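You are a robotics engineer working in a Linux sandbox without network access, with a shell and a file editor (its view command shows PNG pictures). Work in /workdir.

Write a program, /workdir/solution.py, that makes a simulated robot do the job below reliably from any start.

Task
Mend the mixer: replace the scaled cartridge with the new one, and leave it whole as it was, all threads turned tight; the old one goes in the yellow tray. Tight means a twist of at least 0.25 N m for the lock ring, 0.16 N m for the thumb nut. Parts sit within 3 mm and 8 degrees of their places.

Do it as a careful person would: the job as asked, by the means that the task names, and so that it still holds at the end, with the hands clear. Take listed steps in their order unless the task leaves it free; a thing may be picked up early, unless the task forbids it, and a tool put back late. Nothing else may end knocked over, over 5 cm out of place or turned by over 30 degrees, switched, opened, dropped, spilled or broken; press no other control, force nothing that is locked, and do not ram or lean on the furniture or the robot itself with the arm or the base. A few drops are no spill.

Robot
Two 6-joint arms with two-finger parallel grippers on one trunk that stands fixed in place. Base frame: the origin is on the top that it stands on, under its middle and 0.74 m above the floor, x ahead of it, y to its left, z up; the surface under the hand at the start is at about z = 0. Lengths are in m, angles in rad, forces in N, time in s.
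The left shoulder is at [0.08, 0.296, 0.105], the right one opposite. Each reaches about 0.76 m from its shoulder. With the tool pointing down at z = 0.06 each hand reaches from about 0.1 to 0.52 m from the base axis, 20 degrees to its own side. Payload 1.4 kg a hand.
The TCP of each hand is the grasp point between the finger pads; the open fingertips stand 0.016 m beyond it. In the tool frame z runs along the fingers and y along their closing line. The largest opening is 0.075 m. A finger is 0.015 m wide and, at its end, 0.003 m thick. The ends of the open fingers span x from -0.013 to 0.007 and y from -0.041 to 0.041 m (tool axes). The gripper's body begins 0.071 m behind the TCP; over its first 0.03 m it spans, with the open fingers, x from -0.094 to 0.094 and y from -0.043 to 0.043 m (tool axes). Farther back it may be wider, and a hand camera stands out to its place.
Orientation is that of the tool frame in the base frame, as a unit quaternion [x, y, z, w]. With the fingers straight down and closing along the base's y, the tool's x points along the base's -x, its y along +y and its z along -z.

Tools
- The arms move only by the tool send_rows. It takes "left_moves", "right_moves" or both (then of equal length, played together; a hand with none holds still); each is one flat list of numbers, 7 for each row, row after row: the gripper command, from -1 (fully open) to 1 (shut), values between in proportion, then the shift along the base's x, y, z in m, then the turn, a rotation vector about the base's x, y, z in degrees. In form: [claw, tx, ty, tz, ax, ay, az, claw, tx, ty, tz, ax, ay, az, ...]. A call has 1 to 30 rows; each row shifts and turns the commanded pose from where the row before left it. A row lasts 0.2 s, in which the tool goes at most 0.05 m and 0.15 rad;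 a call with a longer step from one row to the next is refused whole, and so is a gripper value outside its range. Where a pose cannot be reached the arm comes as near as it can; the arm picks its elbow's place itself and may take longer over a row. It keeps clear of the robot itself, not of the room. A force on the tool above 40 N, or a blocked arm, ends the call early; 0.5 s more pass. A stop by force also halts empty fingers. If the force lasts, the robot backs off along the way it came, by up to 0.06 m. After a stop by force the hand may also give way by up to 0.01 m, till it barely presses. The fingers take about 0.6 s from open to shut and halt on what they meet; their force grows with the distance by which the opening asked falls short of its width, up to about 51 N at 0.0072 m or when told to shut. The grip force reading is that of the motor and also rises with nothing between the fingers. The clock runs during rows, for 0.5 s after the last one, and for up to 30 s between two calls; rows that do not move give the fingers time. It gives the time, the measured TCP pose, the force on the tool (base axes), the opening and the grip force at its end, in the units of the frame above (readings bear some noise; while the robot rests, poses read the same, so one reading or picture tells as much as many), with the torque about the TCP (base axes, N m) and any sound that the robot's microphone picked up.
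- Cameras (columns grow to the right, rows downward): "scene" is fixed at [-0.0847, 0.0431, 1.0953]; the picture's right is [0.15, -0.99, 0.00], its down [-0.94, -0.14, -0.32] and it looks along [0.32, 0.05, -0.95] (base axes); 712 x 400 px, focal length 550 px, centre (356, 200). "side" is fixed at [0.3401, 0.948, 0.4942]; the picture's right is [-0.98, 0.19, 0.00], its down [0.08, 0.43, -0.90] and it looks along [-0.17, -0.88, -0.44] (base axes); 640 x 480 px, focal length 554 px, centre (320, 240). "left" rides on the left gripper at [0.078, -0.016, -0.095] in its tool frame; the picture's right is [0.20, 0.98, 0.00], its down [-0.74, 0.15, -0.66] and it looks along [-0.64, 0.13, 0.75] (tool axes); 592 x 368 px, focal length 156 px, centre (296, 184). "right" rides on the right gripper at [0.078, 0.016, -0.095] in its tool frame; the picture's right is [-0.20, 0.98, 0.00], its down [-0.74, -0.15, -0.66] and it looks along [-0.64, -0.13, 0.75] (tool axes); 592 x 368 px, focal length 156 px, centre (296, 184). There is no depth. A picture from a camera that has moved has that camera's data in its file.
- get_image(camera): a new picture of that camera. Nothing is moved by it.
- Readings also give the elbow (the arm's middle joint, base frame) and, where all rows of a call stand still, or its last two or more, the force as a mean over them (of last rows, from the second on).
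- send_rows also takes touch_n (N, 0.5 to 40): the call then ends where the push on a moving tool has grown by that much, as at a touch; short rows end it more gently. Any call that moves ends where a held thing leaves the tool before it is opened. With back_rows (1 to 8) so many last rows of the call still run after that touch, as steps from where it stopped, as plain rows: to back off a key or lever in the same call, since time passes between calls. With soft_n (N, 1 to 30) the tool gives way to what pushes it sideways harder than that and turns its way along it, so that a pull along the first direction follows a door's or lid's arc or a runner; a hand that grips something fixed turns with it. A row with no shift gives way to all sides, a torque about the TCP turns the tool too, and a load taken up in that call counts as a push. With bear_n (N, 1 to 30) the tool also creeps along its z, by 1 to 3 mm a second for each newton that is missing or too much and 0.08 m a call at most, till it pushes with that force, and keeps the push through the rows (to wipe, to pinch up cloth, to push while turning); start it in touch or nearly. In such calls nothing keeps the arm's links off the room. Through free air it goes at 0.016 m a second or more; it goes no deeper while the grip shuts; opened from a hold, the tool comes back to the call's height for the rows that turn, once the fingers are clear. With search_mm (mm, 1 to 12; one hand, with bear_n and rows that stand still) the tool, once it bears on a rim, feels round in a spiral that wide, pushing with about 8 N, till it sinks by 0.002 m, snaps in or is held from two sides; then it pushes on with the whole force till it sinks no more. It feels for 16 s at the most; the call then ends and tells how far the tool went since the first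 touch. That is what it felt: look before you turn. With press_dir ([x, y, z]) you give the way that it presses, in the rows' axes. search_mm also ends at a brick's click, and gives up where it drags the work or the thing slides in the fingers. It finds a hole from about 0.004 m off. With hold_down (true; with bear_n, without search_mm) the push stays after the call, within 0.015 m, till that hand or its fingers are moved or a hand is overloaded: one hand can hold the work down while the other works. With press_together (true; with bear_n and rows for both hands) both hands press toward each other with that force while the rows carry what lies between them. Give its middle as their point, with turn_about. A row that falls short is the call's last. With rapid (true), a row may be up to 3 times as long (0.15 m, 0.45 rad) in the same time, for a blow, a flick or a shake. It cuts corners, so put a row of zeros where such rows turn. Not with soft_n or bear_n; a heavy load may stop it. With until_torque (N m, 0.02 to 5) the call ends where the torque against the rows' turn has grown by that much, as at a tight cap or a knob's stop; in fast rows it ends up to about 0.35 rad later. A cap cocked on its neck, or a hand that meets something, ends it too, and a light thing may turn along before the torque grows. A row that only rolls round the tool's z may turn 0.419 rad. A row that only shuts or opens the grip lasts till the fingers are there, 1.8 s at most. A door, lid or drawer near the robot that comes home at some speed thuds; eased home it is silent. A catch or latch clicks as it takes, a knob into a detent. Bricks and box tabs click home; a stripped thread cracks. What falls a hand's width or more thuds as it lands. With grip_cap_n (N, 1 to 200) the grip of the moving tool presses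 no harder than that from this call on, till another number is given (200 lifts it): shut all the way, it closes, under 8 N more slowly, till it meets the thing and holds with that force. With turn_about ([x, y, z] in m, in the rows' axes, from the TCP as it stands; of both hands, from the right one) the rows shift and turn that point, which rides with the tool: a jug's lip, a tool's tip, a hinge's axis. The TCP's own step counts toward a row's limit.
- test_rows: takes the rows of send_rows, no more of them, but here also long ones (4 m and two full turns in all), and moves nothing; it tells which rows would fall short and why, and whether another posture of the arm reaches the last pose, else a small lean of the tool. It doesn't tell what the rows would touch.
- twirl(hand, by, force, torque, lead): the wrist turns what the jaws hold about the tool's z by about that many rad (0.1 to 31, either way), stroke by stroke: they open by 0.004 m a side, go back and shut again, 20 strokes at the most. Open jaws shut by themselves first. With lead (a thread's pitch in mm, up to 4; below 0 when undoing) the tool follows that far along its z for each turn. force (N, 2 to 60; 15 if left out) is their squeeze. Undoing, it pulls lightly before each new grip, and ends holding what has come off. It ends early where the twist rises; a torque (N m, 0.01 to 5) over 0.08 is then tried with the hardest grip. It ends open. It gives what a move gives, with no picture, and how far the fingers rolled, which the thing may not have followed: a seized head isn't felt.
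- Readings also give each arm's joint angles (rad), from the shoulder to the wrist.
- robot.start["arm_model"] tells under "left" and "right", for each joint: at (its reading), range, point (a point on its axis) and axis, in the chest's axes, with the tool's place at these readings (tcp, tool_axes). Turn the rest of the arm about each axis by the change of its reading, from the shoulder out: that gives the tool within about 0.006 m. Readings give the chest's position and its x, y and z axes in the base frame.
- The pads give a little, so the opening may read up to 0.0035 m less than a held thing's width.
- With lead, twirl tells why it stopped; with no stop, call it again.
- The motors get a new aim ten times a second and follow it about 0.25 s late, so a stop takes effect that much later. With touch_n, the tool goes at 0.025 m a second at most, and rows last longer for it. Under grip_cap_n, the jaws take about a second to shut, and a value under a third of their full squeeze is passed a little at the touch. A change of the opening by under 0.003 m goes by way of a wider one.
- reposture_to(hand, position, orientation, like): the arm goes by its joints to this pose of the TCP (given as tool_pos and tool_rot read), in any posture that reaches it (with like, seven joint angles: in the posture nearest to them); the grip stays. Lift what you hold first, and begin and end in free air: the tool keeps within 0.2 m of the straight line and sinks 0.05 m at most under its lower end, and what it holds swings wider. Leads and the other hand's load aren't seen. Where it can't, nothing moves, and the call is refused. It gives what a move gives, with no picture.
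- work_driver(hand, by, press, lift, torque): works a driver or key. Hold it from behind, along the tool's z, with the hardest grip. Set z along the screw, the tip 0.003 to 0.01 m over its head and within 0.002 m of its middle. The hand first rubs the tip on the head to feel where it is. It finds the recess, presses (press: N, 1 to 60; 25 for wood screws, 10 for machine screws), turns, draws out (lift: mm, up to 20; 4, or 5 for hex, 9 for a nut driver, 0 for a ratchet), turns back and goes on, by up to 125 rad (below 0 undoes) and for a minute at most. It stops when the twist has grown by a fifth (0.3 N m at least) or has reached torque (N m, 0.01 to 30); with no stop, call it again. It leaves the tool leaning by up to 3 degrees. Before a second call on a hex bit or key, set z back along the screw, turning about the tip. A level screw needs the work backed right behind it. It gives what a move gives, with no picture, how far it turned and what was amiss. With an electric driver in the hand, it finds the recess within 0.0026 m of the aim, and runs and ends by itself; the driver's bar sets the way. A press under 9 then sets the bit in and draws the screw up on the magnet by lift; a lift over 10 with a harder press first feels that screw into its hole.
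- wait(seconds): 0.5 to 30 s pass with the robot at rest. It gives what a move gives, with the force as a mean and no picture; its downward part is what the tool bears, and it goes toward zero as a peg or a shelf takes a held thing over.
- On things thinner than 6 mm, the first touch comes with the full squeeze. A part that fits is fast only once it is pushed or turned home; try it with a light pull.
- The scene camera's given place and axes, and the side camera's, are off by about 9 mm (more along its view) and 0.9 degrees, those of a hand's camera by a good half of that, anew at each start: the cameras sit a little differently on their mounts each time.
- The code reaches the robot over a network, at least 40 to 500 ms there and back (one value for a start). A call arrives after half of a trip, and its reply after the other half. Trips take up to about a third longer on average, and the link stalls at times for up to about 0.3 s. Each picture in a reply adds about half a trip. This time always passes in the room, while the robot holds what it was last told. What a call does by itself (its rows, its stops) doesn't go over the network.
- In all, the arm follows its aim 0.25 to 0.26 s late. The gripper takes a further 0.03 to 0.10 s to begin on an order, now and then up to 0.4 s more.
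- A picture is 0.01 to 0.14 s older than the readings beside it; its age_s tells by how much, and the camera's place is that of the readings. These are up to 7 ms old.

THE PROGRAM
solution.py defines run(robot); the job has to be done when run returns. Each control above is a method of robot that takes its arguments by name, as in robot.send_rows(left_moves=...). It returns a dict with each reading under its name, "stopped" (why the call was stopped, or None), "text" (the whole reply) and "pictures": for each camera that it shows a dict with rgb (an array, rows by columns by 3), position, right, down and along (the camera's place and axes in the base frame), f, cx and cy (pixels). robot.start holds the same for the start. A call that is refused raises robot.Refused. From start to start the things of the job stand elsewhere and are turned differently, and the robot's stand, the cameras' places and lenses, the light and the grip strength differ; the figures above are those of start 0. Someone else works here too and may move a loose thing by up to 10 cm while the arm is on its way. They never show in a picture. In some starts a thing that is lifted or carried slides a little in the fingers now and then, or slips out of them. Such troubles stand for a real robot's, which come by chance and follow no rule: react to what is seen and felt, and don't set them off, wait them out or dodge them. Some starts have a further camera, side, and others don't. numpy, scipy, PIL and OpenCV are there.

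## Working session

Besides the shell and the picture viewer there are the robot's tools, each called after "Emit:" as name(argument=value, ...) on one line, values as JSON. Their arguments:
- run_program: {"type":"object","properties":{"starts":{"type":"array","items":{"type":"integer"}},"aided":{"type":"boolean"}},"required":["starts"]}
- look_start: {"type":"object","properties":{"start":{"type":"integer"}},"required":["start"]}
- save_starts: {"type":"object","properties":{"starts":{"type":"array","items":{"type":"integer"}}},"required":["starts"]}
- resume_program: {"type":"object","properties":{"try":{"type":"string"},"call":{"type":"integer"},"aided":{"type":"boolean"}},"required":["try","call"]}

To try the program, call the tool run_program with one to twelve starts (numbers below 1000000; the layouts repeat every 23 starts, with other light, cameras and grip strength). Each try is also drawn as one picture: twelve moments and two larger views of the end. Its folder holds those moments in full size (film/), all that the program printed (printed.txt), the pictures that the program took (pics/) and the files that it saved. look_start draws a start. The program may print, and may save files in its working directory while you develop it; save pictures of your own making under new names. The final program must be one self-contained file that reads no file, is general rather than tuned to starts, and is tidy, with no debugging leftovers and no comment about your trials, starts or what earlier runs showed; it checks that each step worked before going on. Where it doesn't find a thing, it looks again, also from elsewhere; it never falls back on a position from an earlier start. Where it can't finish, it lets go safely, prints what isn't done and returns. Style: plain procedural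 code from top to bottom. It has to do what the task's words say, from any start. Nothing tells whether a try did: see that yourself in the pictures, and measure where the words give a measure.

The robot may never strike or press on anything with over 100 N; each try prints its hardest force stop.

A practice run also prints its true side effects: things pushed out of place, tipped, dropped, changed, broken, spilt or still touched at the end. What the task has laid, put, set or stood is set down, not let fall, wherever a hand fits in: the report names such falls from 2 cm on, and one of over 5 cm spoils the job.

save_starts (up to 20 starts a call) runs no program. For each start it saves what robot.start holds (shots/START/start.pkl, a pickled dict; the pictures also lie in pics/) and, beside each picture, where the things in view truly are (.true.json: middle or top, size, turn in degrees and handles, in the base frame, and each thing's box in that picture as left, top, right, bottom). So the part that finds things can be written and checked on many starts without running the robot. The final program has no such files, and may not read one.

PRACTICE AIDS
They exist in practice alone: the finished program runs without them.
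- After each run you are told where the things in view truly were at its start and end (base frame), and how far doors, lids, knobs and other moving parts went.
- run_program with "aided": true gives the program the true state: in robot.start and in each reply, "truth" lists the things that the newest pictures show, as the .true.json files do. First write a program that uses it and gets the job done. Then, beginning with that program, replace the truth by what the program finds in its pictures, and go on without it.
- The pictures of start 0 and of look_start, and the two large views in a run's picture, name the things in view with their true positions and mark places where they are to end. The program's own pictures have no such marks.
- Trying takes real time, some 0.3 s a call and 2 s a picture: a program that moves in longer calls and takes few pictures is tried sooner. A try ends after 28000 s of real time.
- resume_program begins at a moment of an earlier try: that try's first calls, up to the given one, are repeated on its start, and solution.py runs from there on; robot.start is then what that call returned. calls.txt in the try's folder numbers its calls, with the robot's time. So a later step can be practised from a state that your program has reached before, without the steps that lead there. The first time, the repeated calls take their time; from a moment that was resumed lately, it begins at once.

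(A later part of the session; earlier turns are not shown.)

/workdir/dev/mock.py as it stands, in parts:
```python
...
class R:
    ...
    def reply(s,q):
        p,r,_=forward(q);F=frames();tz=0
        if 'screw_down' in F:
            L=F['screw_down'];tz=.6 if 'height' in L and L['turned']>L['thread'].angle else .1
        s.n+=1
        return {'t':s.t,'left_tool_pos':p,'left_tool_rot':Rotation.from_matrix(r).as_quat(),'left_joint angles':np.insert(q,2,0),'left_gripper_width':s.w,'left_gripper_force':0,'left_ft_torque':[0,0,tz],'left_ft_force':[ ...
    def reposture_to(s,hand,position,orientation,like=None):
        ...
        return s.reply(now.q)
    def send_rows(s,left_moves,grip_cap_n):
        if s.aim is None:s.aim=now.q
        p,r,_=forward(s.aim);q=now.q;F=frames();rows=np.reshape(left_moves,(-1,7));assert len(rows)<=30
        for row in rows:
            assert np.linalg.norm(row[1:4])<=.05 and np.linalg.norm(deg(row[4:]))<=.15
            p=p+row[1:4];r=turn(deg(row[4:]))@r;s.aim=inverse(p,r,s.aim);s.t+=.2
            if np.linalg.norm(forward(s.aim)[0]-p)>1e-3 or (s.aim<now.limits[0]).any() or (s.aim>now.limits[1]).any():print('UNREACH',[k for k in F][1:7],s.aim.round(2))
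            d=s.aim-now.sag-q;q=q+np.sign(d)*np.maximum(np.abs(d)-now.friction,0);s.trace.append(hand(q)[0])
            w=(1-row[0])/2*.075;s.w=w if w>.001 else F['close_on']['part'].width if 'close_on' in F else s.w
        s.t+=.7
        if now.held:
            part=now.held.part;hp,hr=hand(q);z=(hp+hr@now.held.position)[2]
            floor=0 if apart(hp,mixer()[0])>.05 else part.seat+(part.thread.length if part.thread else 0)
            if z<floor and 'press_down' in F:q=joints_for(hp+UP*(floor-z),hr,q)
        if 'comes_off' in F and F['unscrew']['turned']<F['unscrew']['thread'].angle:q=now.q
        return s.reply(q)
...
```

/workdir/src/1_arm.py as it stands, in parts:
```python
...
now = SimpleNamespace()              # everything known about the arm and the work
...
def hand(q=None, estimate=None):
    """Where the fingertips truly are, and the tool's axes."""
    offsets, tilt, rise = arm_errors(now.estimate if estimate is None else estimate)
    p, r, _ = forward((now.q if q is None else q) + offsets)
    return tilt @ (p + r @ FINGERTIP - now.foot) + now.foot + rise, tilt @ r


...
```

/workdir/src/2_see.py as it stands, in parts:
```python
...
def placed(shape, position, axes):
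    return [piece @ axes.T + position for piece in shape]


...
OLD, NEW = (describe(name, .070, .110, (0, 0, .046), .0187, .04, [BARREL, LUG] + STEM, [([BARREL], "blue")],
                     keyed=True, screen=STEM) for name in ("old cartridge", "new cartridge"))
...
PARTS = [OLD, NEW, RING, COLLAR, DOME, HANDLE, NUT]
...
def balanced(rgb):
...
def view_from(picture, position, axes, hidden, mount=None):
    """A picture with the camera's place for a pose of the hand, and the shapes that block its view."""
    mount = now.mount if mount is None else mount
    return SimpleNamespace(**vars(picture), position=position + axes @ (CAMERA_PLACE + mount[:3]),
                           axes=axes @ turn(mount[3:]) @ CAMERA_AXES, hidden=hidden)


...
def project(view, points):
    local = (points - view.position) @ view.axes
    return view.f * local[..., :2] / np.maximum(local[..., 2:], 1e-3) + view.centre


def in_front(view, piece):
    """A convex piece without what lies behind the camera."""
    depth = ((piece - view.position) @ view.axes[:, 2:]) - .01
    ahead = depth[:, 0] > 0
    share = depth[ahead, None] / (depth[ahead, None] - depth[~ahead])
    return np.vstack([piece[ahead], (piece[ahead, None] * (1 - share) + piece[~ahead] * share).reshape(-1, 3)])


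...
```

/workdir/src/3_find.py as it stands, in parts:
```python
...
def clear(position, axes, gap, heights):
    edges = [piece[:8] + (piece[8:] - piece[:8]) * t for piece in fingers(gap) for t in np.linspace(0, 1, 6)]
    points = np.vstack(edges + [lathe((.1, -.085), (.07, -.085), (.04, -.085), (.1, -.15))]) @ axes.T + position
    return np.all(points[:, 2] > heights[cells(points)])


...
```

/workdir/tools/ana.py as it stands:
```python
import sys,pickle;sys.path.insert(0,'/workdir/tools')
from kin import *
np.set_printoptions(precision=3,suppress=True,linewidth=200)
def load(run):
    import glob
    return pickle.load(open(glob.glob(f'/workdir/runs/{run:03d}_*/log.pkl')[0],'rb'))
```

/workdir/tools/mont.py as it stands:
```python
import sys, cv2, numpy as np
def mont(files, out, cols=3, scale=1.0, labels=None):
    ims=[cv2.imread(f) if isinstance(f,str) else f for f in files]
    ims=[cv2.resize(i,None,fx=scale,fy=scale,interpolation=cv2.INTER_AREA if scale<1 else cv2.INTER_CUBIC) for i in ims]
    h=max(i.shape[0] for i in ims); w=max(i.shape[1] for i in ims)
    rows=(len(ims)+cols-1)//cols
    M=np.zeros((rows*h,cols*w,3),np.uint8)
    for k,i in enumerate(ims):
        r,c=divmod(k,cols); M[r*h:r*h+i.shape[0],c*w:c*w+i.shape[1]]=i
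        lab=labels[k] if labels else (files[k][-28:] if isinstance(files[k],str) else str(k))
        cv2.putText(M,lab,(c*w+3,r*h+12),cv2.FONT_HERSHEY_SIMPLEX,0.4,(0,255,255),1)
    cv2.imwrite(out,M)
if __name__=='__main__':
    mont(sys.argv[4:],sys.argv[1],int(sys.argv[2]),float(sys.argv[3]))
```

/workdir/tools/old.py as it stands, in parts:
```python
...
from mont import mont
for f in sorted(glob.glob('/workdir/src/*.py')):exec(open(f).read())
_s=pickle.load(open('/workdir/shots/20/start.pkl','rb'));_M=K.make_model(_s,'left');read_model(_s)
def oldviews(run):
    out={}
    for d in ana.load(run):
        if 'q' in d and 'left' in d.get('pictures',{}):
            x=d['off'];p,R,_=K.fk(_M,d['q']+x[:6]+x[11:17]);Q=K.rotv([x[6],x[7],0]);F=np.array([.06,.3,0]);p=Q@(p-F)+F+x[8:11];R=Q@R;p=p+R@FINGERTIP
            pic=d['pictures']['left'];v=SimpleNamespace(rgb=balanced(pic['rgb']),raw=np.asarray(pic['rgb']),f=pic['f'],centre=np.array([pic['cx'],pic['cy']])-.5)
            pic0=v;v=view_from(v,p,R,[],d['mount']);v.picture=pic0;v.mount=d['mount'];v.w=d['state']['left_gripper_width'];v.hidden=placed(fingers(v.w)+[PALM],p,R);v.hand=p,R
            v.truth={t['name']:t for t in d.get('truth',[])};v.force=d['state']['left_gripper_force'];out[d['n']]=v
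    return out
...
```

View /workdir/runs/024_start6/film.png

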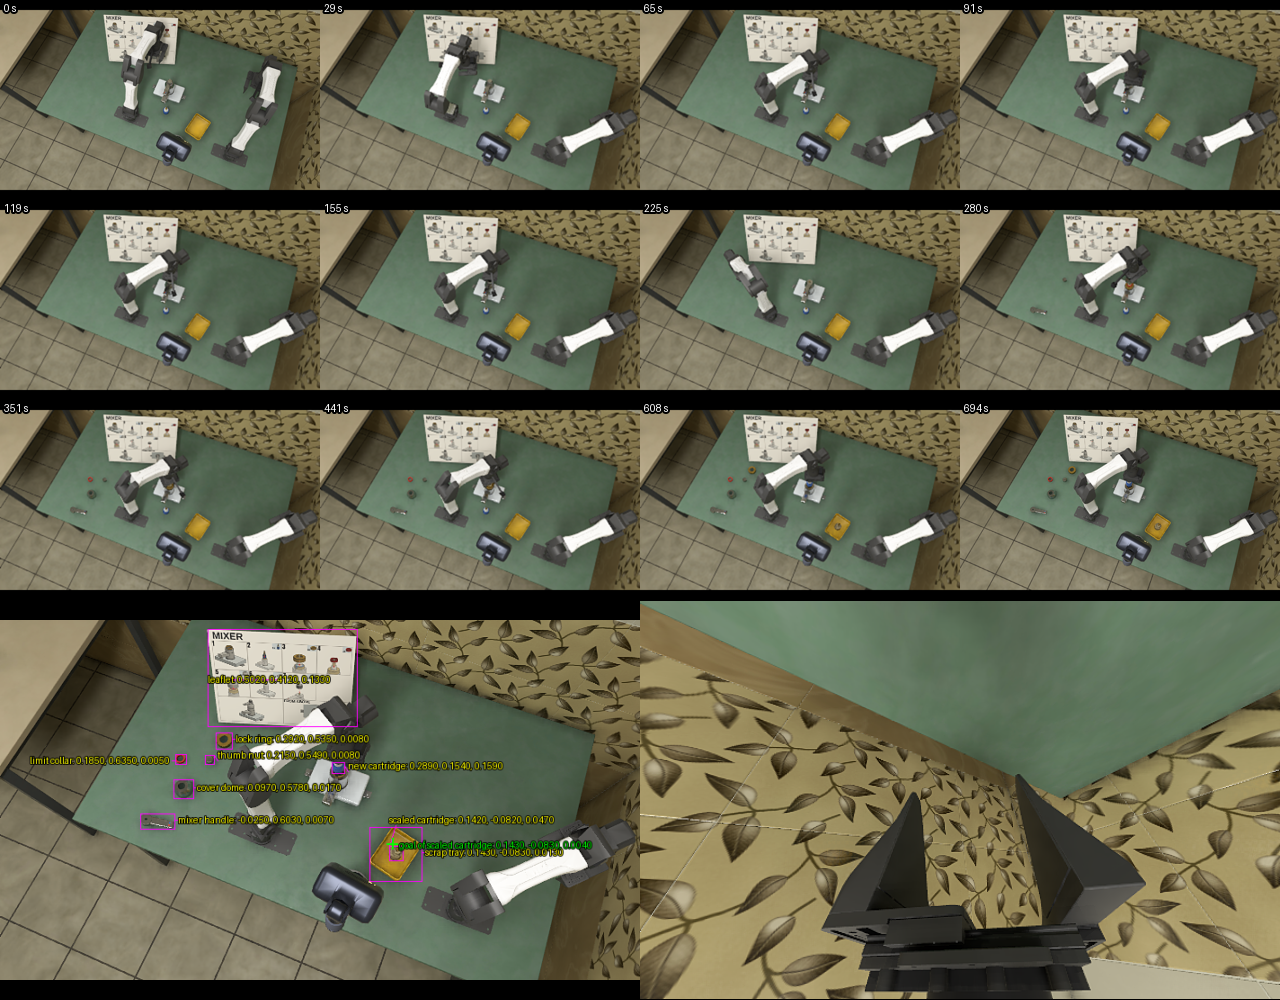

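```bash
cd /workdir && cat tools/old.py | head -50; cat > tools/L.py <<'E'
"""exec(open('tools/L.py').read()); L=load('024_start6'); pic=at(L,n) restores state before call n"""
import glob,pickle,copy,sys,os
for _f in sorted(glob.glob('/workdir/src/*.py')):exec(open(_f).read())
np.set_printoptions(precision=4,suppress=True,linewidth=200)
def load(name):
    d=pickle.load(open(glob.glob(f'/workdir/runs/{name}*/log.pkl')[0],'rb'));d['name']=name
    d['by']={c['n']:c for c in d['log']};return d
def truth(L,n):
    T={t['name']:t for t in L['start'].get('truth',[])}
    for c in L['log'][:n]:
        for t in c.get('truth',[]):T[t['name']]=t
    return T
def raw(c):return cv2.imdecode(np.frombuffer(c['picture']['rgb'],np.uint8),1)
def picture_of(c):
    p=c['picture'];return SimpleNamespace(rgb=balanced(raw(c)),f=p['f'],centre=np.array([p['cx'],p['cy']])-.5)
def at(L,n,after=False):
    global take_picture
    c=L['by'][n]
    st,parts=copy.deepcopy((L['by'][n+1]['before'] if n+1 in L['by'] else L['end']) if after else c['before'])
    byname={p.name:p for p in PARTS}
    for p in parts:byname[p.name].place=p.place
    st['fitted']=[byname[p.name] for p in st['fitted']]
    if st.get('held'):st['held'].part=byname[st['held'].part.name]
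    vars(now).clear();vars(now).update(st)
    rd=[d for d in L['log'][:n-(not after)] if 'left_tool_pos' in d]
    now.reading=rd[-1] if rd else L['start']
    if 'picture' in c:
        pic=picture_of(c);take_picture=lambda:pic;return pic
def pics(L,*words):return [c['n'] for c in L['log'] if 'picture' in c and all(w in c['stack'] for w in words)]
def draw(c,shapes=(),view=None,zoom=2,crop=None,text=''):
    im=cv2.resize(raw(c)[...,::-1],None,fx=zoom,fy=zoom,interpolation=cv2.INTER_CUBIC)
    for k,sh in enumerate(shapes):
        for piece in sh:
            px=(project(view,in_front(view,piece))+.5)*zoom-.5
            if len(px):cv2.polylines(im,[cv2.convexHull(np.round(px*16).astype(np.int32))],True,[(0,0,255),(255,0,255),(0,255,255),(255,255,0)][k%4],1,cv2.LINE_AA,4)
    if crop:x,y,w,h=[int(v*zoom) for v in crop];x=max(0,x);y=max(0,y);im=im[y:y+h,x:x+w]
    im=im.copy();cv2.putText(im,f"{c['n']} {text}",(4,16),0,.5,(255,255,255),1);return im
def mont(ims,cols,path):
    h=max(i.shape[0] for i in ims);w=max(i.shape[1] for i in ims);rows=-(-len(ims)//cols);o=np.zeros((rows*h,cols*w,3),np.uint8)
    for k,i in enumerate(ims):o[k//cols*h:k//cols*h+i.shape[0],k%cols*w:k%cols*w+i.shape[1]]=i
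    cv2.imwrite(path,o)
def calls(L,a,b):
    for c in L['log'][a-1:b]:
        at(L,c['n'],True);T={t['name']:(t.get('centre'),t.get('yaw'),t.get('tilt')) for t in c.get('truth',[])}
        print(c['n'],'/'.join(c['stack'][2:-1])[-50:],c['call'][:4],len(c['kw'].get('left_moves',[]))//7,(hand()[0]*1000).round(1),'w',c.get('left_gripper_width'),c.get('left_gripper_force'),'F',c.get('left_ft_force'),c.get('left_ft_torque'),c.get('stopped') or '',[l for l in c['text'].split('\n') if 'heard' in l],*[T.get(k) for k in WATCH])
WATCH=[]
E
cat > /tmp/a.py <<'E'
exec(open('/workdir/tools/L.py').read())
L=load('024_start2');WATCH[:]=['scaled cartridge'];calls(L,246,252)
L=load('024_start17');WATCH[:]=['scaled cartridge','lock ring'];calls(L,226,238)
L=load('024_start20');WATCH[:]=['thumb nut'];calls(L,106,111)
E
python3 /tmp/a.py
```

```text
# views (new style) from old exploration logs
import sys;sys.path.insert(0,'/workdir/tools')
import ana,kin as K,pickle,glob,numpy as np
from mont import mont
for f in sorted(glob.glob('/workdir/src/*.py')):exec(open(f).read())
_s=pickle.load(open('/workdir/shots/20/start.pkl','rb'));_M=K.make_model(_s,'left');read_model(_s)
def oldviews(run):
    out={}
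    for d in ana.load(run):
        if 'q' in d and 'left' in d.get('pictures',{}):
            x=d['off'];p,R,_=K.fk(_M,d['q']+x[:6]+x[11:17]);Q=K.rotv([x[6],x[7],0]);F=np.array([.06,.3,0]);p=Q@(p-F)+F+x[8:11];R=Q@R;p=p+R@FINGERTIP
            pic=d['pictures']['left'];v=SimpleNamespace(rgb=balanced(pic['rgb']),raw=np.asarray(pic['rgb']),f=pic['f'],centre=np.array([pic['cx'],pic['cy']])-.5)
            pic0=v;v=view_from(v,p,R,[],d['mount']);v.picture=pic0;v.mount=d['mount'];v.w=d['state']['left_gripper_width'];v.hidden=placed(fingers(v.w)+[PALM],p,R);v.hand=p,R
            v.truth={t['name']:t for t in d.get('truth',[])};v.force=d['state']['left_gripper_force'];out[d['n']]=v
    return out
def show(v,shapes,c=None,s=50,size=360,pts=None):
    c=project(v,np.vstack(shapes[0]).mean(0)) if c is None else np.array(c,float);z=size/(2*s)
    im=cv2.warpAffine(np.ascontiguousarray(v.raw[:,:,::-1]),np.array([[z,0,size/2-z*c[0]],[0,z,size/2-z*c[1]]]),(size,size),flags=cv2.INTER_CUBIC)
    for sh,col in zip(shapes,[(0,255,255),(255,0,255),(255,255,0)]):
        for P in sh:cv2.polylines(im,[cv2.convexHull(np.round(((np.clip(project(v,P),-900,1500)-c)*z+size/2)*8).astype(np.int32))],True,col,1,cv2.LINE_AA,3)
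    if pts is not None:
        for p in pts:cv2.circle(im,tuple(np.round((p-c)*z+size/2).astype(int)),1,(0,0,255),-1)
    return im
246 mend/park/set_down/press_down/go/follow send 3 [286.4 582.9  14.5] w 0.0471 51.0 F [-0.4, 0.8, 2.6] [-0.1, -0.02, -0.06]  [] None
247 mend/park/set_down/press_down/go/follow send 3 [286.4 582.6  11.5] w 0.0471 51.5 F [-0.9, -0.4, 3.0] [-0.1, 0.02, -0.08]  [] None
248 mend/park/set_down/press_down/go/follow send 3 [286.7 582.9  10.2] w 0.0471 51.1 F [-1.0, 0.2, 3.9] [-0.08, 0.1, -0.03]  [] None
249 mend/park/set_down/relax send 3 [286.2 583.2  10.9] w 0.0471 51.4 F [0.1, 0.8, 0.9] [0.06, 0.05, 0.05]  [] None
250 mend/park/set_down/let_go/relax send 3 [286.1 583.3  11.1] w 0.0471 50.6 F [-1.3, 0.2, -0.7] [0.04, 0.0, 0.03]  [] None
251 mend/park/set_down/let_go/grip/follow send 2 [286.1 583.4  11.1] w 0.0699 0.0 F [0.0, 0.3, -0.3] [-0.01, -0.02, 0.05]  [] None
252 mend/park/set_down/let_go/rise/go/follow send 16 [288.  586.2 192.3] w 0.0699 0.1 F [-4.6, -7.0, -6.6] [0.03, -0.05, -0.01]  [] None
226 mend/take_off/unscrew/regrip/follow send 25 [328.3 151.4 101.7] w 0.0696 0.0 F [-5.6, 3.1, -3.8] [0.04, -0.03, 0.08]  [] ([0.338, 0.15, 0.113], -90.0, 0) ([0.34, 0.15, 0.105], 142.0, 0)
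227 mend/take_off/unscrew/regrip/centre/locate get_ 0 [328.5 151.  101.8] w None None F None None  [] ([0.338, 0.15, 0.113], -90.0, 0) ([0.34, 0.15, 0.105], 142.0, 0)
228 mend/take_off/unscrew/regrip/centre/go/follow send 2 [329.1 151.6 101.9] w 0.0696 0.1 F [-5.0, 2.5, -2.9] [-0.05, -0.03, 0.08]  [] ([0.338, 0.15, 0.113], -90.0, 0) ([0.34, 0.15, 0.105], 142.0, 0)
229 mend/take_off/unscrew/regrip/close_on/grip/follow send 2 [329.1 151.4 101.8] w 0.0471 51.9 F [-7.2, 4.3, -0.3] [-0.42, -0.59, 0.05]  [] ([0.338, 0.15, 0.113], -90.0, 0) ([0.34, 0.15, 0.105], 142.0, 0)
230 mend/take_off/unscrew/follow send 24 [330.3 151.4 102.7] w 0.0471 51.9 F [-5.7, 3.9, 0.2] [-0.08, -0.06, -0.09]  [] ([0.338, 0.15, 0.113], -90.0, 0) ([0.34, 0.15, 0.106], -59.0, 0)
231 mend/take_off/unscrew/comes_off/go/follow send 3 [329.7 151.9 108.9] w 0.0471 51.9 F [-4.3, 1.8, -4.2] [-0.01, -0.03, -0.06]  [] ([0.338, 0.15, 0.113], -90.0, 0) ([0.339, 0.15, 0.112], -58.0, 1)
232 mend/take_off/unscrew/follow send 13 [330.  150.4 103. ] w 0.0471 51.7 F [4.8, -3.8, 2.8] [0.27, -0.25, 0.16]  [] ([0.338, 0.15, 0.113], -90.0, 0) ([0.34, 0.15, 0.106], -137.0, 0)
233 mend/take_off/go/follow send 7 [329.3 151.4 103.6] w 0.0471 51.6 F [-6.8, 3.4, -15.8] [0.01, -0.24, 0.18]  [] ([0.338, 0.15, 0.113], -90.0, 0) ([0.34, 0.15, 0.106], -138.0, 0)
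234 mend/take_off/rise/go/follow send 9 [328.6 151.7 110.6] w 0.0468 51.8 F [4.8, -3.1, 2.7] [-0.01, 0.15, 0.06] stopped in row 8 (left hand): the force on the tool passed its limit at 40 N (the readings are from after the stop); the commanded pose is now the measured one [] ([0.338, 0.15, 0.113], -90.0, 0) ([0.34, 0.15, 0.106], -141.0, 0)
235 mend/take_off/rise/renew_aim repo 0 [329.7 152.1 108.9] w 0.0468 52.0 F [-2.4, 0.9, -2.6] [-0.13, 0.06, 0.04]  [] ([0.338, 0.15, 0.113], -90.0, 0) ([0.34, 0.15, 0.106], -141.0, 0)
236 mend/park/free_spot/travel/rise/go/follow send 8 [328.9 152.1 113.2] w 0.0463 49.4 F [0.9, -0.4, -2.7] [-0.3, 0.1, 0.05] stopped in row 7 (left hand): the force on the tool passed its limit at 40 N (the readings are from after the stop); the commanded pose is now the measured one [] ([0.338, 0.15, 0.113], -90.0, 0) ([0.34, 0.15, 0.106], -145.0, 0)
237 mend/park/free_spot/travel/rise/renew_aim repo 0 [329.2 152.  112.7] w 0.0463 49.1 F [1.9, -0.6, 0.6] [-0.09, 0.15, 0.02]  [] ([0.338, 0.15, 0.113], -90.0, 0) ([0.34, 0.15, 0.106], -145.0, 0)
238 mend/park/free_spot/travel/follow send 19 [336.2 238.2 176.4] w 0.0001 39.6 F [-3.8, 4.7, -2.1] [-0.32, -0.13, 0.1] stopped in row 7 (left hand): the force on the tool passed its limit at 56 N (the readings are from after the stop); the commanded pose is now the measured one [] ([0.338, 0.151, 0.113], -91.0, 0) ([0.34, 0.15, 0.106], -145.0, 0)
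106 mend/take_off/unscrew/regrip/close_on/grip/follow send 2 [343.2 155.  156.8] w 0.0235 50.8 F [-0.2, 0.8, 3.4] [-0.05, 0.12, 0.08]  [] ([0.34, 0.15, 0.158], -110.0, 0)
107 mend/take_off/unscrew/follow send 17 [343.1 152.8 156.9] w 0.0235 50.4 F [-7.3, 3.1, -5.4] [-0.06, -0.03, -0.02]  [] ([0.34, 0.15, 0.158], -1.0, 0)
108 mend/take_off/unscrew/comes_off/go/follow send 3 [343.8 152.8 167.5] w 0.0235 50.9 F [-6.0, 2.5, -7.0] [-0.11, -0.07, -0.06]  [] ([0.341, 0.15, 0.168], 0.0, 0)
109 mend/take_off/unscrew/follow send 10 [343.8 153.5 168. ] w 0.0235 51.2 F [6.0, -1.8, 2.9] [0.06, 0.05, 0.06]  [] ([0.343, 0.15, 0.169], -54.0, 0)
110 mend/take_off/go/follow send 6 [344.1 155.  188.4] w 0.0235 50.8 F [-6.8, 2.1, -7.6] [0.04, -0.08, 0.01]  [] ([0.342, 0.15, 0.189], -55.0, 0)
111 mend/park/free_spot/travel/follow send 18 [127.3 551.2 193.5] w 0.0 39.4 F [0.1, -0.1, -0.3] [-0.02, -0.01, 0.02] stopped in row 18 (left hand): the held thing left the tool; the commanded pose is now the measured one ['heard: thud'] ([0.195, 0.525, 0.008], 44.0, 0)
```

```bash
cd /workdir && sed -i "s#glob.glob(f'/workdir/runs/{name}\*/log.pkl')\[0\]#f'/workdir/runs/{name}/log.pkl'#" tools/L.py && cat > /tmp/a.py <<'E'
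exec(open('/workdir/tools/L.py').read())
L=load('024_start2');WATCH[:]=['scaled cartridge'];calls(L,246,252)
L=load('024_start17')
for c in L['log'][8:]:
    if c['call']!='send_rows':continue
    n=c['n'];b=c['before'][0];at(L,n,True)
    print(n,'/'.join(c['stack'][2:-1])[-42:].ljust(42),'dq',((now.q-b['q'])*1000).round().astype(int),'aim-q',((now.aim-now.q)*1000).round().astype(int),'sag',(now.sag*1000).round().astype(int),'fr',(now.friction*1000).round().astype(int)) if n<45 or 105<n<200 else 0
E
python3 /tmp/a.py
```

```text
246 mend/discard/take_off/grip_in_place/centre/locate get_ 0 [340.8 253.  116. ] w None None F None None  [] ([0.339, 0.25, 0.113], -95.0, 0)
247 nd/discard/take_off/grip_in_place/centre/go/follow send 2 [341.2 252.8 115.8] w 0.0399 0.1 F [-4.5, -0.4, -3.3] [-0.06, -0.09, -0.07]  [] ([0.339, 0.25, 0.113], -95.0, 0)
248 mend/discard/take_off/grip_in_place/centre/locate get_ 0 [340.9 252.8 116.1] w None None F None None  [] ([0.339, 0.25, 0.113], -95.0, 0)
249 nd/discard/take_off/grip_in_place/centre/go/follow send 2 [341.  252.8 116.2] w 0.0399 0.1 F [-3.8, 0.5, -2.2] [-0.07, -0.08, -0.07]  [] ([0.339, 0.25, 0.113], -95.0, 0)
250 iscard/take_off/grip_in_place/close_on/grip/follow send 2 [341.1 253.1 116.5] w 0.0187 54.3 F [-5.5, 0.1, -0.4] [0.0, -0.08, -0.05]  [] ([0.339, 0.25, 0.113], -95.0, 0)
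251 mend/discard/take_off/go/follow send 7 [340.2 253.5 135. ] w 0.0187 53.9 F [-5.0, -0.2, -5.8] [-0.08, -0.04, -0.05]  [] ([0.338, 0.25, 0.131], -95.0, 0)
252 mend/discard/take_off/rise/go/follow send 6 [341.4 253.1 188.8] w 0.0041 54.3 F [-5.6, -0.3, -5.0] [-0.07, -0.07, -0.05]  [] ([0.337, 0.25, 0.152], -96.0, 4)
9 get_ready/find_mixer/travel/follow         dq [1624   17   -8  -18  -40  -22] aim-q [  0 -12 -14  -2  -9 -15] sag [-2  1 -3  3 -2 -2] fr [ 5 14 14  9  6  8]
12 get_ready/find_mixer/travel/follow         dq [  66  149 -204   23   -7   -4] aim-q [  8  21 -26  16  -4  -9] sag [ 0  2 -5  4 -1 -1] fr [ 6 14 15 10  6  8]
14 get_ready/find_mixer/travel/follow         dq [ 245 -106  118   10  238  919] aim-q [ 10 -14  10  13  12  15] sag [ 1  2 -5  4  1  0] fr [ 7 15 15 10  7  8]
16 get_ready/find_mixer/travel/follow         dq [-245   31    7 -256 -241 -894] aim-q [ -8  17   3 -16 -11 -16] sag [ 0  2 -6  2 -1 -1] fr [ 7 15 14 11  7  9]
18 get_ready/find_mixer/travel/follow         dq [ -503   -84    48   266  -284 -1201] aim-q [ -9 -13  12  14 -10 -16] sag [ 0  2 -5  3 -1 -3] fr [ 7 15 15 11  8 10]
20 get_ready/find_mixer/travel/follow         dq [ 540  -18   17  -27  519 2060] aim-q [  3 -14   9  -8  14  15] sag [-1  1 -5  3  0 -1] fr [ 7 15 14 11  8 11]
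22 get_ready/find_mixer/travel/follow         dq [  -58   218  -231    26  -438 -1663] aim-q [ -7   8  -7   6  -7 -10] sag [-1  0 -4  1  1 -1] fr [ 7 14 14 10  8 10]
24 mend/take_off/unscrew/grip/follow          dq [-1 -1  1 -1 -1 -2] aim-q [-6  9 -8  7 -6 -8] sag [-1  0 -4  1  1 -1] fr [ 7 14 14 10  8 10]
25 mend/take_off/unscrew/travel/follow        dq [  17  -17  142 -149  199  786] aim-q [  8 -23  18 -21  11  15] sag [ 0 -2 -2  0  1  1] fr [ 7 15 14 11  9 11]
27 mend/take_off/unscrew/go/follow            dq [  5 -24 110 -92   3   6] aim-q [  7 -17  11 -12  10  12] sag [ 0 -2 -3  0  1  1] fr [ 7 15 14 11  9 11]
28 mend/take_off/unscrew/regrip/follow        dq [   8   27  -38  107 -183 -933] aim-q [  6  10 -13   7  -8 -20] sag [ 0 -3 -1 -2  1 -1] fr [ 7 15 14 10  9 12]
30 d/take_off/unscrew/regrip/centre/go/follow dq [ -8  -2   1  -2  -3 -19] aim-q [ -3 -18  15 -18  -7  -5] sag [ 1 -3 -1 -2  1  1] fr [ 6 15 14 10  9 11]
31 ke_off/unscrew/regrip/close_on/grip/follow dq [-1 -2  2 -6  1 -1] aim-q [ -2 -16  12 -12  -8  -3] sag [ 1 -3 -1 -2  1  1] fr [ 6 15 14 10  9 11]
32 mend/take_off/unscrew/follow               dq [  -5   -6    8  -17  377 1871] aim-q [ -7  18 -22  21   2  33] sag [ 1 -3 -1 -2  1  1] fr [ 6 15 14 10  9 11]
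33 mend/take_off/unscrew/regrip/follow        dq [   10     3     0     8  -376 -1856] aim-q [  7  16 -24  19  -9 -16] sag [ 1 -3 -1  0  1 -1] fr [ 6 15 14 11  9 12]
35 d/take_off/unscrew/regrip/centre/go/follow dq [ 0  1 -2 11 -3 -9] aim-q [  7  14 -22  12  -6 -10] sag [ 1 -3 -1  0  1  0] fr [ 6 15 14 11  9 12]
36 ke_off/unscrew/regrip/close_on/grip/follow dq [ 0  1  0 -6  5 -4] aim-q [  7  14 -22  17 -10  -5] sag [ 1 -3 -1  0  1  0] fr [ 6 15 14 11  9 12]
37 mend/take_off/unscrew/follow               dq [ -10   -4    3   -9  371 1881] aim-q [ -8  17 -24  23   6  21] sag [ 1 -3 -1  0  1  0] fr [ 6 15 14 11  9 12]
38 mend/take_off/unscrew/regrip/follow        dq [   10    -2     2    10  -368 -1865] aim-q [  5  20 -29  19 -13 -20] sag [ 0 -3 -1  2 -1 -1] fr [ 6 15 14 12 10 12]
40 d/take_off/unscrew/regrip/centre/go/follow dq [ -4   6 -12  13  -2 -12] aim-q [ -3  14 -16   7 -13 -11] sag [ 1 -2 -2  0 -1 -1] fr [ 5 15 14 11 10 12]
41 ke_off/unscrew/regrip/close_on/grip/follow dq [-1  1 -1 -4  3 -4] aim-q [ -1  14 -15  11 -16  -7] sag [ 1 -2 -2  0 -1 -1] fr [ 5 15 14 11 10 12]
42 mend/take_off/unscrew/follow               dq [  -3   -6    8  -14  365 1876] aim-q [ -9  20 -22  19   7  25] sag [ 1 -2 -2  0 -1 -1] fr [ 5 15 14 11 10 12]
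43 mend/take_off/unscrew/regrip/follow        dq [   10     3     5     2  -366 -1861] aim-q [  4  19 -29  22 -15 -20] sag [ 0 -2 -3  0 -2 -2] fr [ 5 15 15 11 10 13]
106 d/take_off/unscrew/regrip/centre/go/follow dq [  0   0   0   2  -3 -12] aim-q [  7  23 -35  16 -10  -7] sag [  1   3 -12   2  -2   0] fr [ 4 18 19 12 10 12]
107 ke_off/unscrew/regrip/close_on/grip/follow dq [1 0 0 0 2 1] aim-q [  6  23 -34  17 -12  -8] sag [  1   3 -12   2  -2   0] fr [ 4 18 19 12 10 12]
108 mend/take_off/unscrew/follow               dq [  -9   -6    6  -15  369 1872] aim-q [ -5  28 -39  26   9  28] sag [  1   3 -12   2  -2   0] fr [ 4 18 19 12 10 12]
109 mend/take_off/unscrew/comes_off/go/follow  dq [ -1  11 -43  40   0  10] aim-q [ -4  19 -43  20   9  18] sag [  1   3 -12   2  -2   0] fr [ 4 18 19 12 10 12]
110 mend/take_off/unscrew/follow               dq [   6  -30   46 -105 -185 -928] aim-q [  5  -6 -10  -2 -11 -16] sag [  1   4 -13   4  -2  -1] fr [ 4 17 18 11 10 12]
111 mend/take_off/go/follow                    dq [  0  18 -96  82  -4  -8] aim-q [  5  24 -40  18  -7  -8] sag [  1   4 -13   4  -2  -1] fr [ 4 17 18 11 10 12]
112 mend/park/free_spot/travel/follow          dq [-1787  -186   134    36    48    19] aim-q [16 -6  1 11  8 31] sag [  2   6 -15   3  -2   0] fr [ 3 16 17 11 10 13]
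114 mend/park/set_down/travel/follow           dq [ 408  192  515 -686  -17  -18] aim-q [  5   7  13 -23  -9   4] sag [  4   4 -13   1  -1   2] fr [ 2 15 18 12  9 12]
115 mend/park/set_down/press_down/go/follow    dq [  4  -2  25 -44   3  11] aim-q [  8 -13  11 -14   8  19] sag [  4   4 -13   1  -1   2] fr [ 2 15 18 12  9 12]
116 mend/park/set_down/press_down/go/follow    dq [  0  17   6 -15  -3  -1] aim-q [  8   9  18 -20  -8  19] sag [  4   4 -13   1  -1   2] fr [ 2 15 18 12  9 12]
117 mend/park/set_down/press_down/go/follow    dq [-2 -4  4 -5  2  0] aim-q [  9  -8  29 -39   9  19] sag [  4   4 -13   1  -1   2] fr [ 2 15 18 12  9 12]
118 mend/park/set_down/relax                   dq [-2 -2  2 -2 -1 -2] aim-q [  6   6 -15   3   0   3] sag [  4   4 -13   1  -1   2] fr [ 2 15 18 12  9 12]
119 mend/park/set_down/let_go/relax            dq [ 0  1 -1  0  0  0] aim-q [  4   4 -12   1  -1   2] sag [  4   4 -13   1  -1   2] fr [ 2 15 18 12  9 12]
120 mend/park/set_down/let_go/grip/follow      dq [ 1 -1  0  1  0  0] aim-q [  3   4 -12   0  -1   2] sag [  4   4 -13   1  -1   2] fr [ 2 15 18 12  9 12]
121 mend/park/set_down/let_go/rise/go/follow   dq [  10  -21 -728  742    3    8] aim-q [  7  12 -20  16   7  17] sag [  4   3 -12   2  -1   2] fr [ 2 15 17 12  9 13]
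122 mend/take_off/grip_in_place/grip/follow    dq [0 0 0 5 0 2] aim-q [  7  11 -19  12   7  15] sag [  4   3 -12   2  -1   2] fr [ 2 15 17 12  9 13]
123 mend/take_off/grip_in_place/travel/follow  dq [1439 -168  317 -150  132  551] aim-q [  7  -3  -3 -19   6  14] sag [  4   4 -13   1  -2   2] fr [ 3 14 17 13  9 13]
126 mend/take_off/grip_in_place/go/follow      dq [ -1   0   2 -11  -3   5] aim-q [ 11  27 -41  -7   9  15] sag [  4   4 -13   2  -2   2] fr [ 3 14 17 12  9 13]
127 mend/take_off/grip_in_place/go/follow      dq [  3 -16 110 -90   3   1] aim-q [  9   2  -4 -14   8  15] sag [  4   6 -15   1  -2   2] fr [ 3 13 16 13  9 13]
129 nd/take_off/grip_in_place/centre/go/follow dq [ 6  2 -1 -8  1  2] aim-q [  3  28 -37 -10   7  13] sag [  3   6 -15   1  -2   2] fr [ 2 13 16 12  9 13]
131 nd/take_off/grip_in_place/centre/go/follow dq [-2  6 -5  1 -4 -1] aim-q [ -2  24 -33  14  -7 -11] sag [  3   7 -15   1  -1   2] fr [ 2 14 16 12  9 13]
132 ake_off/grip_in_place/close_on/grip/follow dq [ 1 -1  1  1  2 -2] aim-q [ -2  24 -34  14  -9  -9] sag [  3   7 -15   1  -1   2] fr [ 2 14 16 12  9 13]
133 mend/take_off/go/follow                    dq [  1  12 -83  77  -2  -1] aim-q [  0  19 -38  16  -7 -11] sag [  3   7 -15   1  -1   2] fr [ 2 14 16 12  9 13]
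134 mend/take_off/rise/go/follow               dq [  -1   33 -177  147    0   -5] aim-q [  0  25 -49  25  -7  -8] sag [  3   8 -17   3  -1   3] fr [ 2 14 17 13  9 12]
135 mend/park/free_spot/travel/follow          dq [-1840   -33     8    35  -110  -530] aim-q [ -5 -17   2  15   2  13] sag [  2   7 -16   3  -2   2] fr [ 3 15 17 13  8 12]
137 mend/park/set_down/travel/follow           dq [-441 -143  834 -875  -13  -32] aim-q [ -1  -2  22 -35  -8  -4] sag [  2   5 -15   1  -1   4] fr [ 3 14 18 14  7 11]
138 mend/park/set_down/press_down/go/follow    dq [ -1  -1  23 -46   1  -1] aim-q [  1 -20  22 -25   7  21] sag [  2   5 -15   1  -1   4] fr [ 3 14 18 14  7 11]
139 mend/park/set_down/press_down/go/follow    dq [  2  -1  19 -26   0   6] aim-q [  3 -12  14 -18   7  15] sag [  2   5 -15   1  -1   4] fr [ 3 14 18 14  7 11]
140 mend/park/set_down/press_down/go/follow    dq [ -3  21   9 -20   2   1] aim-q [  0   3  16 -16   5  14] sag [  2   5 -15   1  -1   4] fr [ 3 14 18 14  7 11]
141 mend/park/set_down/press_down/go/follow    dq [  0  -9  12 -17  -5  -6] aim-q [  5  -3  22 -31  -5  -3] sag [  2   5 -15   1  -1   4] fr [ 3 14 18 14  7 11]
142 mend/park/set_down/relax                   dq [-1  1 -2  0  0  1] aim-q [  2   4 -13   1  -1   3] sag [  2   5 -15   1  -1   4] fr [ 3 14 18 14  7 11]
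143 mend/park/set_down/let_go/relax            dq [ 1  2 -2  2  2 -1] aim-q [  1   4 -13  -1  -3   4] sag [  2   5 -15   1  -1   4] fr [ 3 14 18 14  7 11]
144 mend/park/set_down/let_go/grip/follow      dq [-5  4 -3  1  1 -2] aim-q [  5  -1 -10  -2  -4   7] sag [  2   5 -15   1  -1   4] fr [ 3 14 18 14  7 11]
145 mend/park/set_down/let_go/rise/go/follow   dq [  20  -40 -732  769    8   16] aim-q [  3   9 -24  20   5  15] sag [  1   4 -13   3  -2   4] fr [ 3 14 17 15  7 11]
146 mend/take_off/grip_in_place/grip/follow    dq [ 0  0 -2  5  0  1] aim-q [  4   8 -22  15   5  14] sag [  1   4 -13   3  -2   4] fr [ 3 14 17 15  7 11]
147 mend/take_off/grip_in_place/travel/follow  dq [2196  302  -15  -59  -47  -10] aim-q [ -1  -8   0 -18  -7   5] sag [  0   4 -15   1  -1   2] fr [ 2 13 17 15  7 10]
149 mend/take_off/grip_in_place/go/follow      dq [ -2  -2  93 -98   3  -9] aim-q [ -1  -8   7 -16   6  -8] sag [  0   4 -13   1  -1   2] fr [ 2 13 17 16  7 10]
151 nd/take_off/grip_in_place/centre/go/follow dq [ -2   0  10 -14   0  -4] aim-q [-3 20 -3 -7  7 -5] sag [  0   4 -15   2  -1   2] fr [ 2 13 17 15  7 10]
153 nd/take_off/grip_in_place/centre/go/follow dq [-1  1 -2  4 -1  1] aim-q [ -3  21 -37  19   8  15] sag [  0   4 -15   3  -1   2] fr [ 2 13 17 15  7 10]
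154 ake_off/grip_in_place/close_on/grip/follow dq [ 0  1 -1  3  6  2] aim-q [ -3  20 -36  16   2  14] sag [  0   4 -15   3  -1   2] fr [ 2 13 17 15  7 10]
155 mend/take_off/go/follow                    dq [ -2  -2 -77  82  -1   0] aim-q [ -1  -8 -34  15   4  13] sag [  0   4 -15   3  -1   2] fr [ 2 13 17 15  7 10]
156 mend/take_off/rise/go/follow               dq [  -1   43 -344  298    2   -4] aim-q [ -3  28 -43  22   1  -6] sag [  0   6 -16   4  -1   2] fr [ 2 14 17 16  7 10]
157 mend/park/free_spot/travel/follow          dq [-1770  -171   153     9    37    32] aim-q [  2 -29  29   0   5  19] sag [  1   4 -15   3  -1   4] fr [ 2 15 18 15  7 11]
159 mend/park/set_down/travel/follow           dq [ -10   84  633 -715   -2  -13] aim-q [  0   1  12 -12  -7  -2] sag [  1   3 -13   3  -1   5] fr [ 2 14 19 15  7 10]
160 mend/park/set_down/press_down/go/follow    dq [ -1   0  15 -33   1   0] aim-q [  0 -16  22 -15   5  20] sag [  1   3 -13   3  -1   5] fr [ 2 14 19 15  7 10]
161 mend/park/set_down/press_down/go/follow    dq [ -1  -1  16 -17   0   1] aim-q [  1 -14  15 -11   5  19] sag [  1   3 -13   3  -1   5] fr [ 2 14 19 15  7 10]
162 mend/park/set_down/press_down/go/follow    dq [ -1  15   7 -10  -2   1] aim-q [  2   9  16 -15  -8  18] sag [  1   3 -13   3  -1   5] fr [ 2 14 19 15  7 10]
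163 mend/park/set_down/press_down/go/follow    dq [ 1  0  2 -3  2  1] aim-q [  4  19  28 -35   4  17] sag [  1   3 -13   3  -1   5] fr [ 2 14 19 15  7 10]
164 mend/park/set_down/relax                   dq [-1  1 -3  4 -2 -2] aim-q [  3   2 -10  -1   1   7] sag [  1   3 -13   3  -1   5] fr [ 2 14 19 15  7 10]
165 mend/park/set_down/let_go/relax            dq [-1  2 -2  2 -2 -1] aim-q [  3   1 -11   1   1   6] sag [  1   3 -13   3  -1   5] fr [ 2 14 19 15  7 10]
166 mend/park/set_down/let_go/grip/follow      dq [ 1 -1 -1  0  2  1] aim-q [  1   2 -10   1  -1   5] sag [  1   3 -13   3  -1   5] fr [ 2 14 19 15  7 10]
167 mend/park/set_down/let_go/rise/go/follow   dq [  12  -33 -730  753    3   13] aim-q [  7  15 -24  22   5  18] sag [  2   2 -12   4  -1   6] fr [ 2 14 18 16  7 11]
168 mend/take_off/grip_in_place/grip/follow    dq [ 1  5 -3  8  0  1] aim-q [  6  10 -21  14   5  17] sag [  2   2 -12   4  -1   6] fr [ 2 14 18 16  7 11]
169 mend/take_off/grip_in_place/travel/follow  dq [1772   60  166 -200  -45  -24] aim-q [  6  -5  -3 -21  -8  10] sag [  3   4 -13   3  -1   4] fr [ 3 13 17 16  7 10]
171 mend/take_off/grip_in_place/go/follow      dq [   3   -6  102 -108    1   -6] aim-q [  7  -5   1 -10  -9  -7] sag [  3   5 -14   4  -1   4] fr [ 3 12 17 16  7 10]
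173 nd/take_off/grip_in_place/centre/go/follow dq [ 2  0 -4 -5 -2  0] aim-q [  5  22 -32  -4  -7  -7] sag [  3   5 -14   4  -1   4] fr [ 3 12 17 16  7 10]
175 ake_off/grip_in_place/close_on/grip/follow dq [ 0  2 -1  0  0 -2] aim-q [  5  20 -31  -4  -7  -4] sag [  3   5 -14   4  -1   4] fr [ 3 12 17 16  7 10]
176 mend/take_off/go/follow                    dq [  0   6 -85  84   1   0] aim-q [  6  17 -31  15  -8  -4] sag [  3   5 -14   4  -1   4] fr [ 3 12 17 16  7 10]
177 mend/take_off/rise/go/follow               dq [  -6   35 -263  221   -4   -4] aim-q [  4  31 -42  24  -4  -3] sag [  4   7 -16   5  -1   4] fr [ 2 13 18 16  7 10]
178 mend/park/free_spot/travel/follow          dq [-1757  -166   180     7    51    42] aim-q [ -7 -28   3  15   3  13] sag [  3   5 -16   4  -2   4] fr [ 3 14 18 16  6 10]
180 mend/park/set_down/travel/follow           dq [ 173  373  254 -652  -11  -25] aim-q [  5   8  16 -19  -8  -4] sag [  4   4 -14   2  -2   4] fr [ 2 13 19 16  6 10]
181 mend/park/set_down/press_down/go/follow    dq [  4  -2  23 -36  -1   0] aim-q [  7 -10  11  -9  -6  16] sag [  4   4 -14   2  -2   4] fr [ 2 13 19 16  6 10]
182 mend/park/set_down/press_down/go/follow    dq [  0   4  15 -19   3   1] aim-q [ 7 17  7 -7  4 14] sag [  4   4 -14   2  -2   4] fr [ 2 13 19 16  6 10]
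183 mend/park/set_down/press_down/go/follow    dq [  1   8   4 -10   0   1] aim-q [  6  16  15 -16  -9  13] sag [  4   4 -14   2  -2   4] fr [ 2 13 19 16  6 10]
184 mend/park/set_down/press_down/go/follow    dq [-1  0  1 -2 -3 -2] aim-q [  7  21  22 -28  -5  -4] sag [  4   4 -14   2  -2   4] fr [ 2 13 19 16  6 10]
185 mend/park/set_down/relax                   dq [ 1  0 -3  1  4  2] aim-q [  3   3 -11   1  -6   3] sag [  4   4 -14   2  -2   4] fr [ 2 13 19 16  6 10]
186 mend/park/set_down/let_go/relax            dq [-1 -1  1 -2 -1 -1] aim-q [  5   4 -15   4  -1   6] sag [  4   4 -14   2  -2   4] fr [ 2 13 19 16  6 10]
187 mend/park/set_down/let_go/grip/follow      dq [ 0 -1 -1  1  0  2] aim-q [  6   5 -14   3  -1   3] sag [  4   4 -14   2  -2   4] fr [ 2 13 19 16  6 10]
188 mend/park/set_down/let_go/rise/go/follow   dq [  11   25 -802  768    4   12] aim-q [ 5  6 -8 15  2 13] sag [  4   2 -13   1  -2   4] fr [ 2 12 18 16  6  9]
189 mend/take_off/unscrew/grip/follow          dq [-3 -1  3  2 -3 -3] aim-q [  8   8 -11  12   6  16] sag [  4   2 -13   1  -2   4] fr [ 2 12 18 16  6  9]
190 mend/take_off/unscrew/travel/follow        dq [1580 -281  664 -337  -38  -20] aim-q [  2  -4  -2 -21  -8  10] sag [  3   4 -14  -1  -2   3] fr [ 2 12 17 17  6  9]
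192 mend/take_off/unscrew/go/follow            dq [  1   0  71 -86   0  -1] aim-q [  1  20   4 -12  -7  -8] sag [  3   4 -14   1  -2   3] fr [ 2 12 17 16  6  9]
193 mend/take_off/unscrew/regrip/follow        dq [    2    48   -56   205  -220 -1381] aim-q [  9  16 -30  17  -9 -14] sag [  3   4 -13   1  -2   2] fr [ 2 12 17 16  6 10]
195 d/take_off/unscrew/regrip/centre/go/follow dq [ -4   1  -4  -8  -2 -12] aim-q [  4  17 -27 -12  -7  -5] sag [  4   4 -13   2  -2   3] fr [ 2 12 17 15  6  9]
196 ke_off/unscrew/regrip/close_on/grip/follow dq [ 1 -1  2  3 -1 -2] aim-q [  3  18 -28 -15  -6  -3] sag [  4   4 -13   2  -2   3] fr [ 2 12 17 15  6  9]
197 mend/take_off/unscrew/follow               dq [  -8    2   -4  -10  461 2744] aim-q [ -2  15 -24  23  -8  42] sag [  4   4 -13   2  -2   3] fr [ 2 12 17 15  6  9]
198 mend/take_off/unscrew/regrip/follow        dq [    8    -4     7     5  -454 -2726] aim-q [  7  20 -35  25 -12 -19] sag [  4   4 -15   3  -4   1] fr [ 2 12 18 16  7 10]
```

```bash
cd /workdir && cat > /tmp/a.py <<'E'
exec(open('/workdir/tools/L.py').read())
L=load('024_start6');ims=[]
for n in (259,261,263,265,267,269):
    pic=at(L,n,True);c=L['by'][n];v=view_from(pic,*hand(),[])
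    sh=placed(NEW.solid,*NEW.place) if NEW.place else []
    if not sh:continue
    ctr=project(v,np.vstack(sh[:1]).mean(0))
    ims.append(draw(c,[],v,5,(ctr[0]-40,ctr[1]-40,80,80)));ims.append(draw(c,[sh],v,5,(ctr[0]-40,ctr[1]-40,80,80)))
mont(ims,4,'v/a.png')
E
python3 /tmp/a.py
```

```text
(no output)
```

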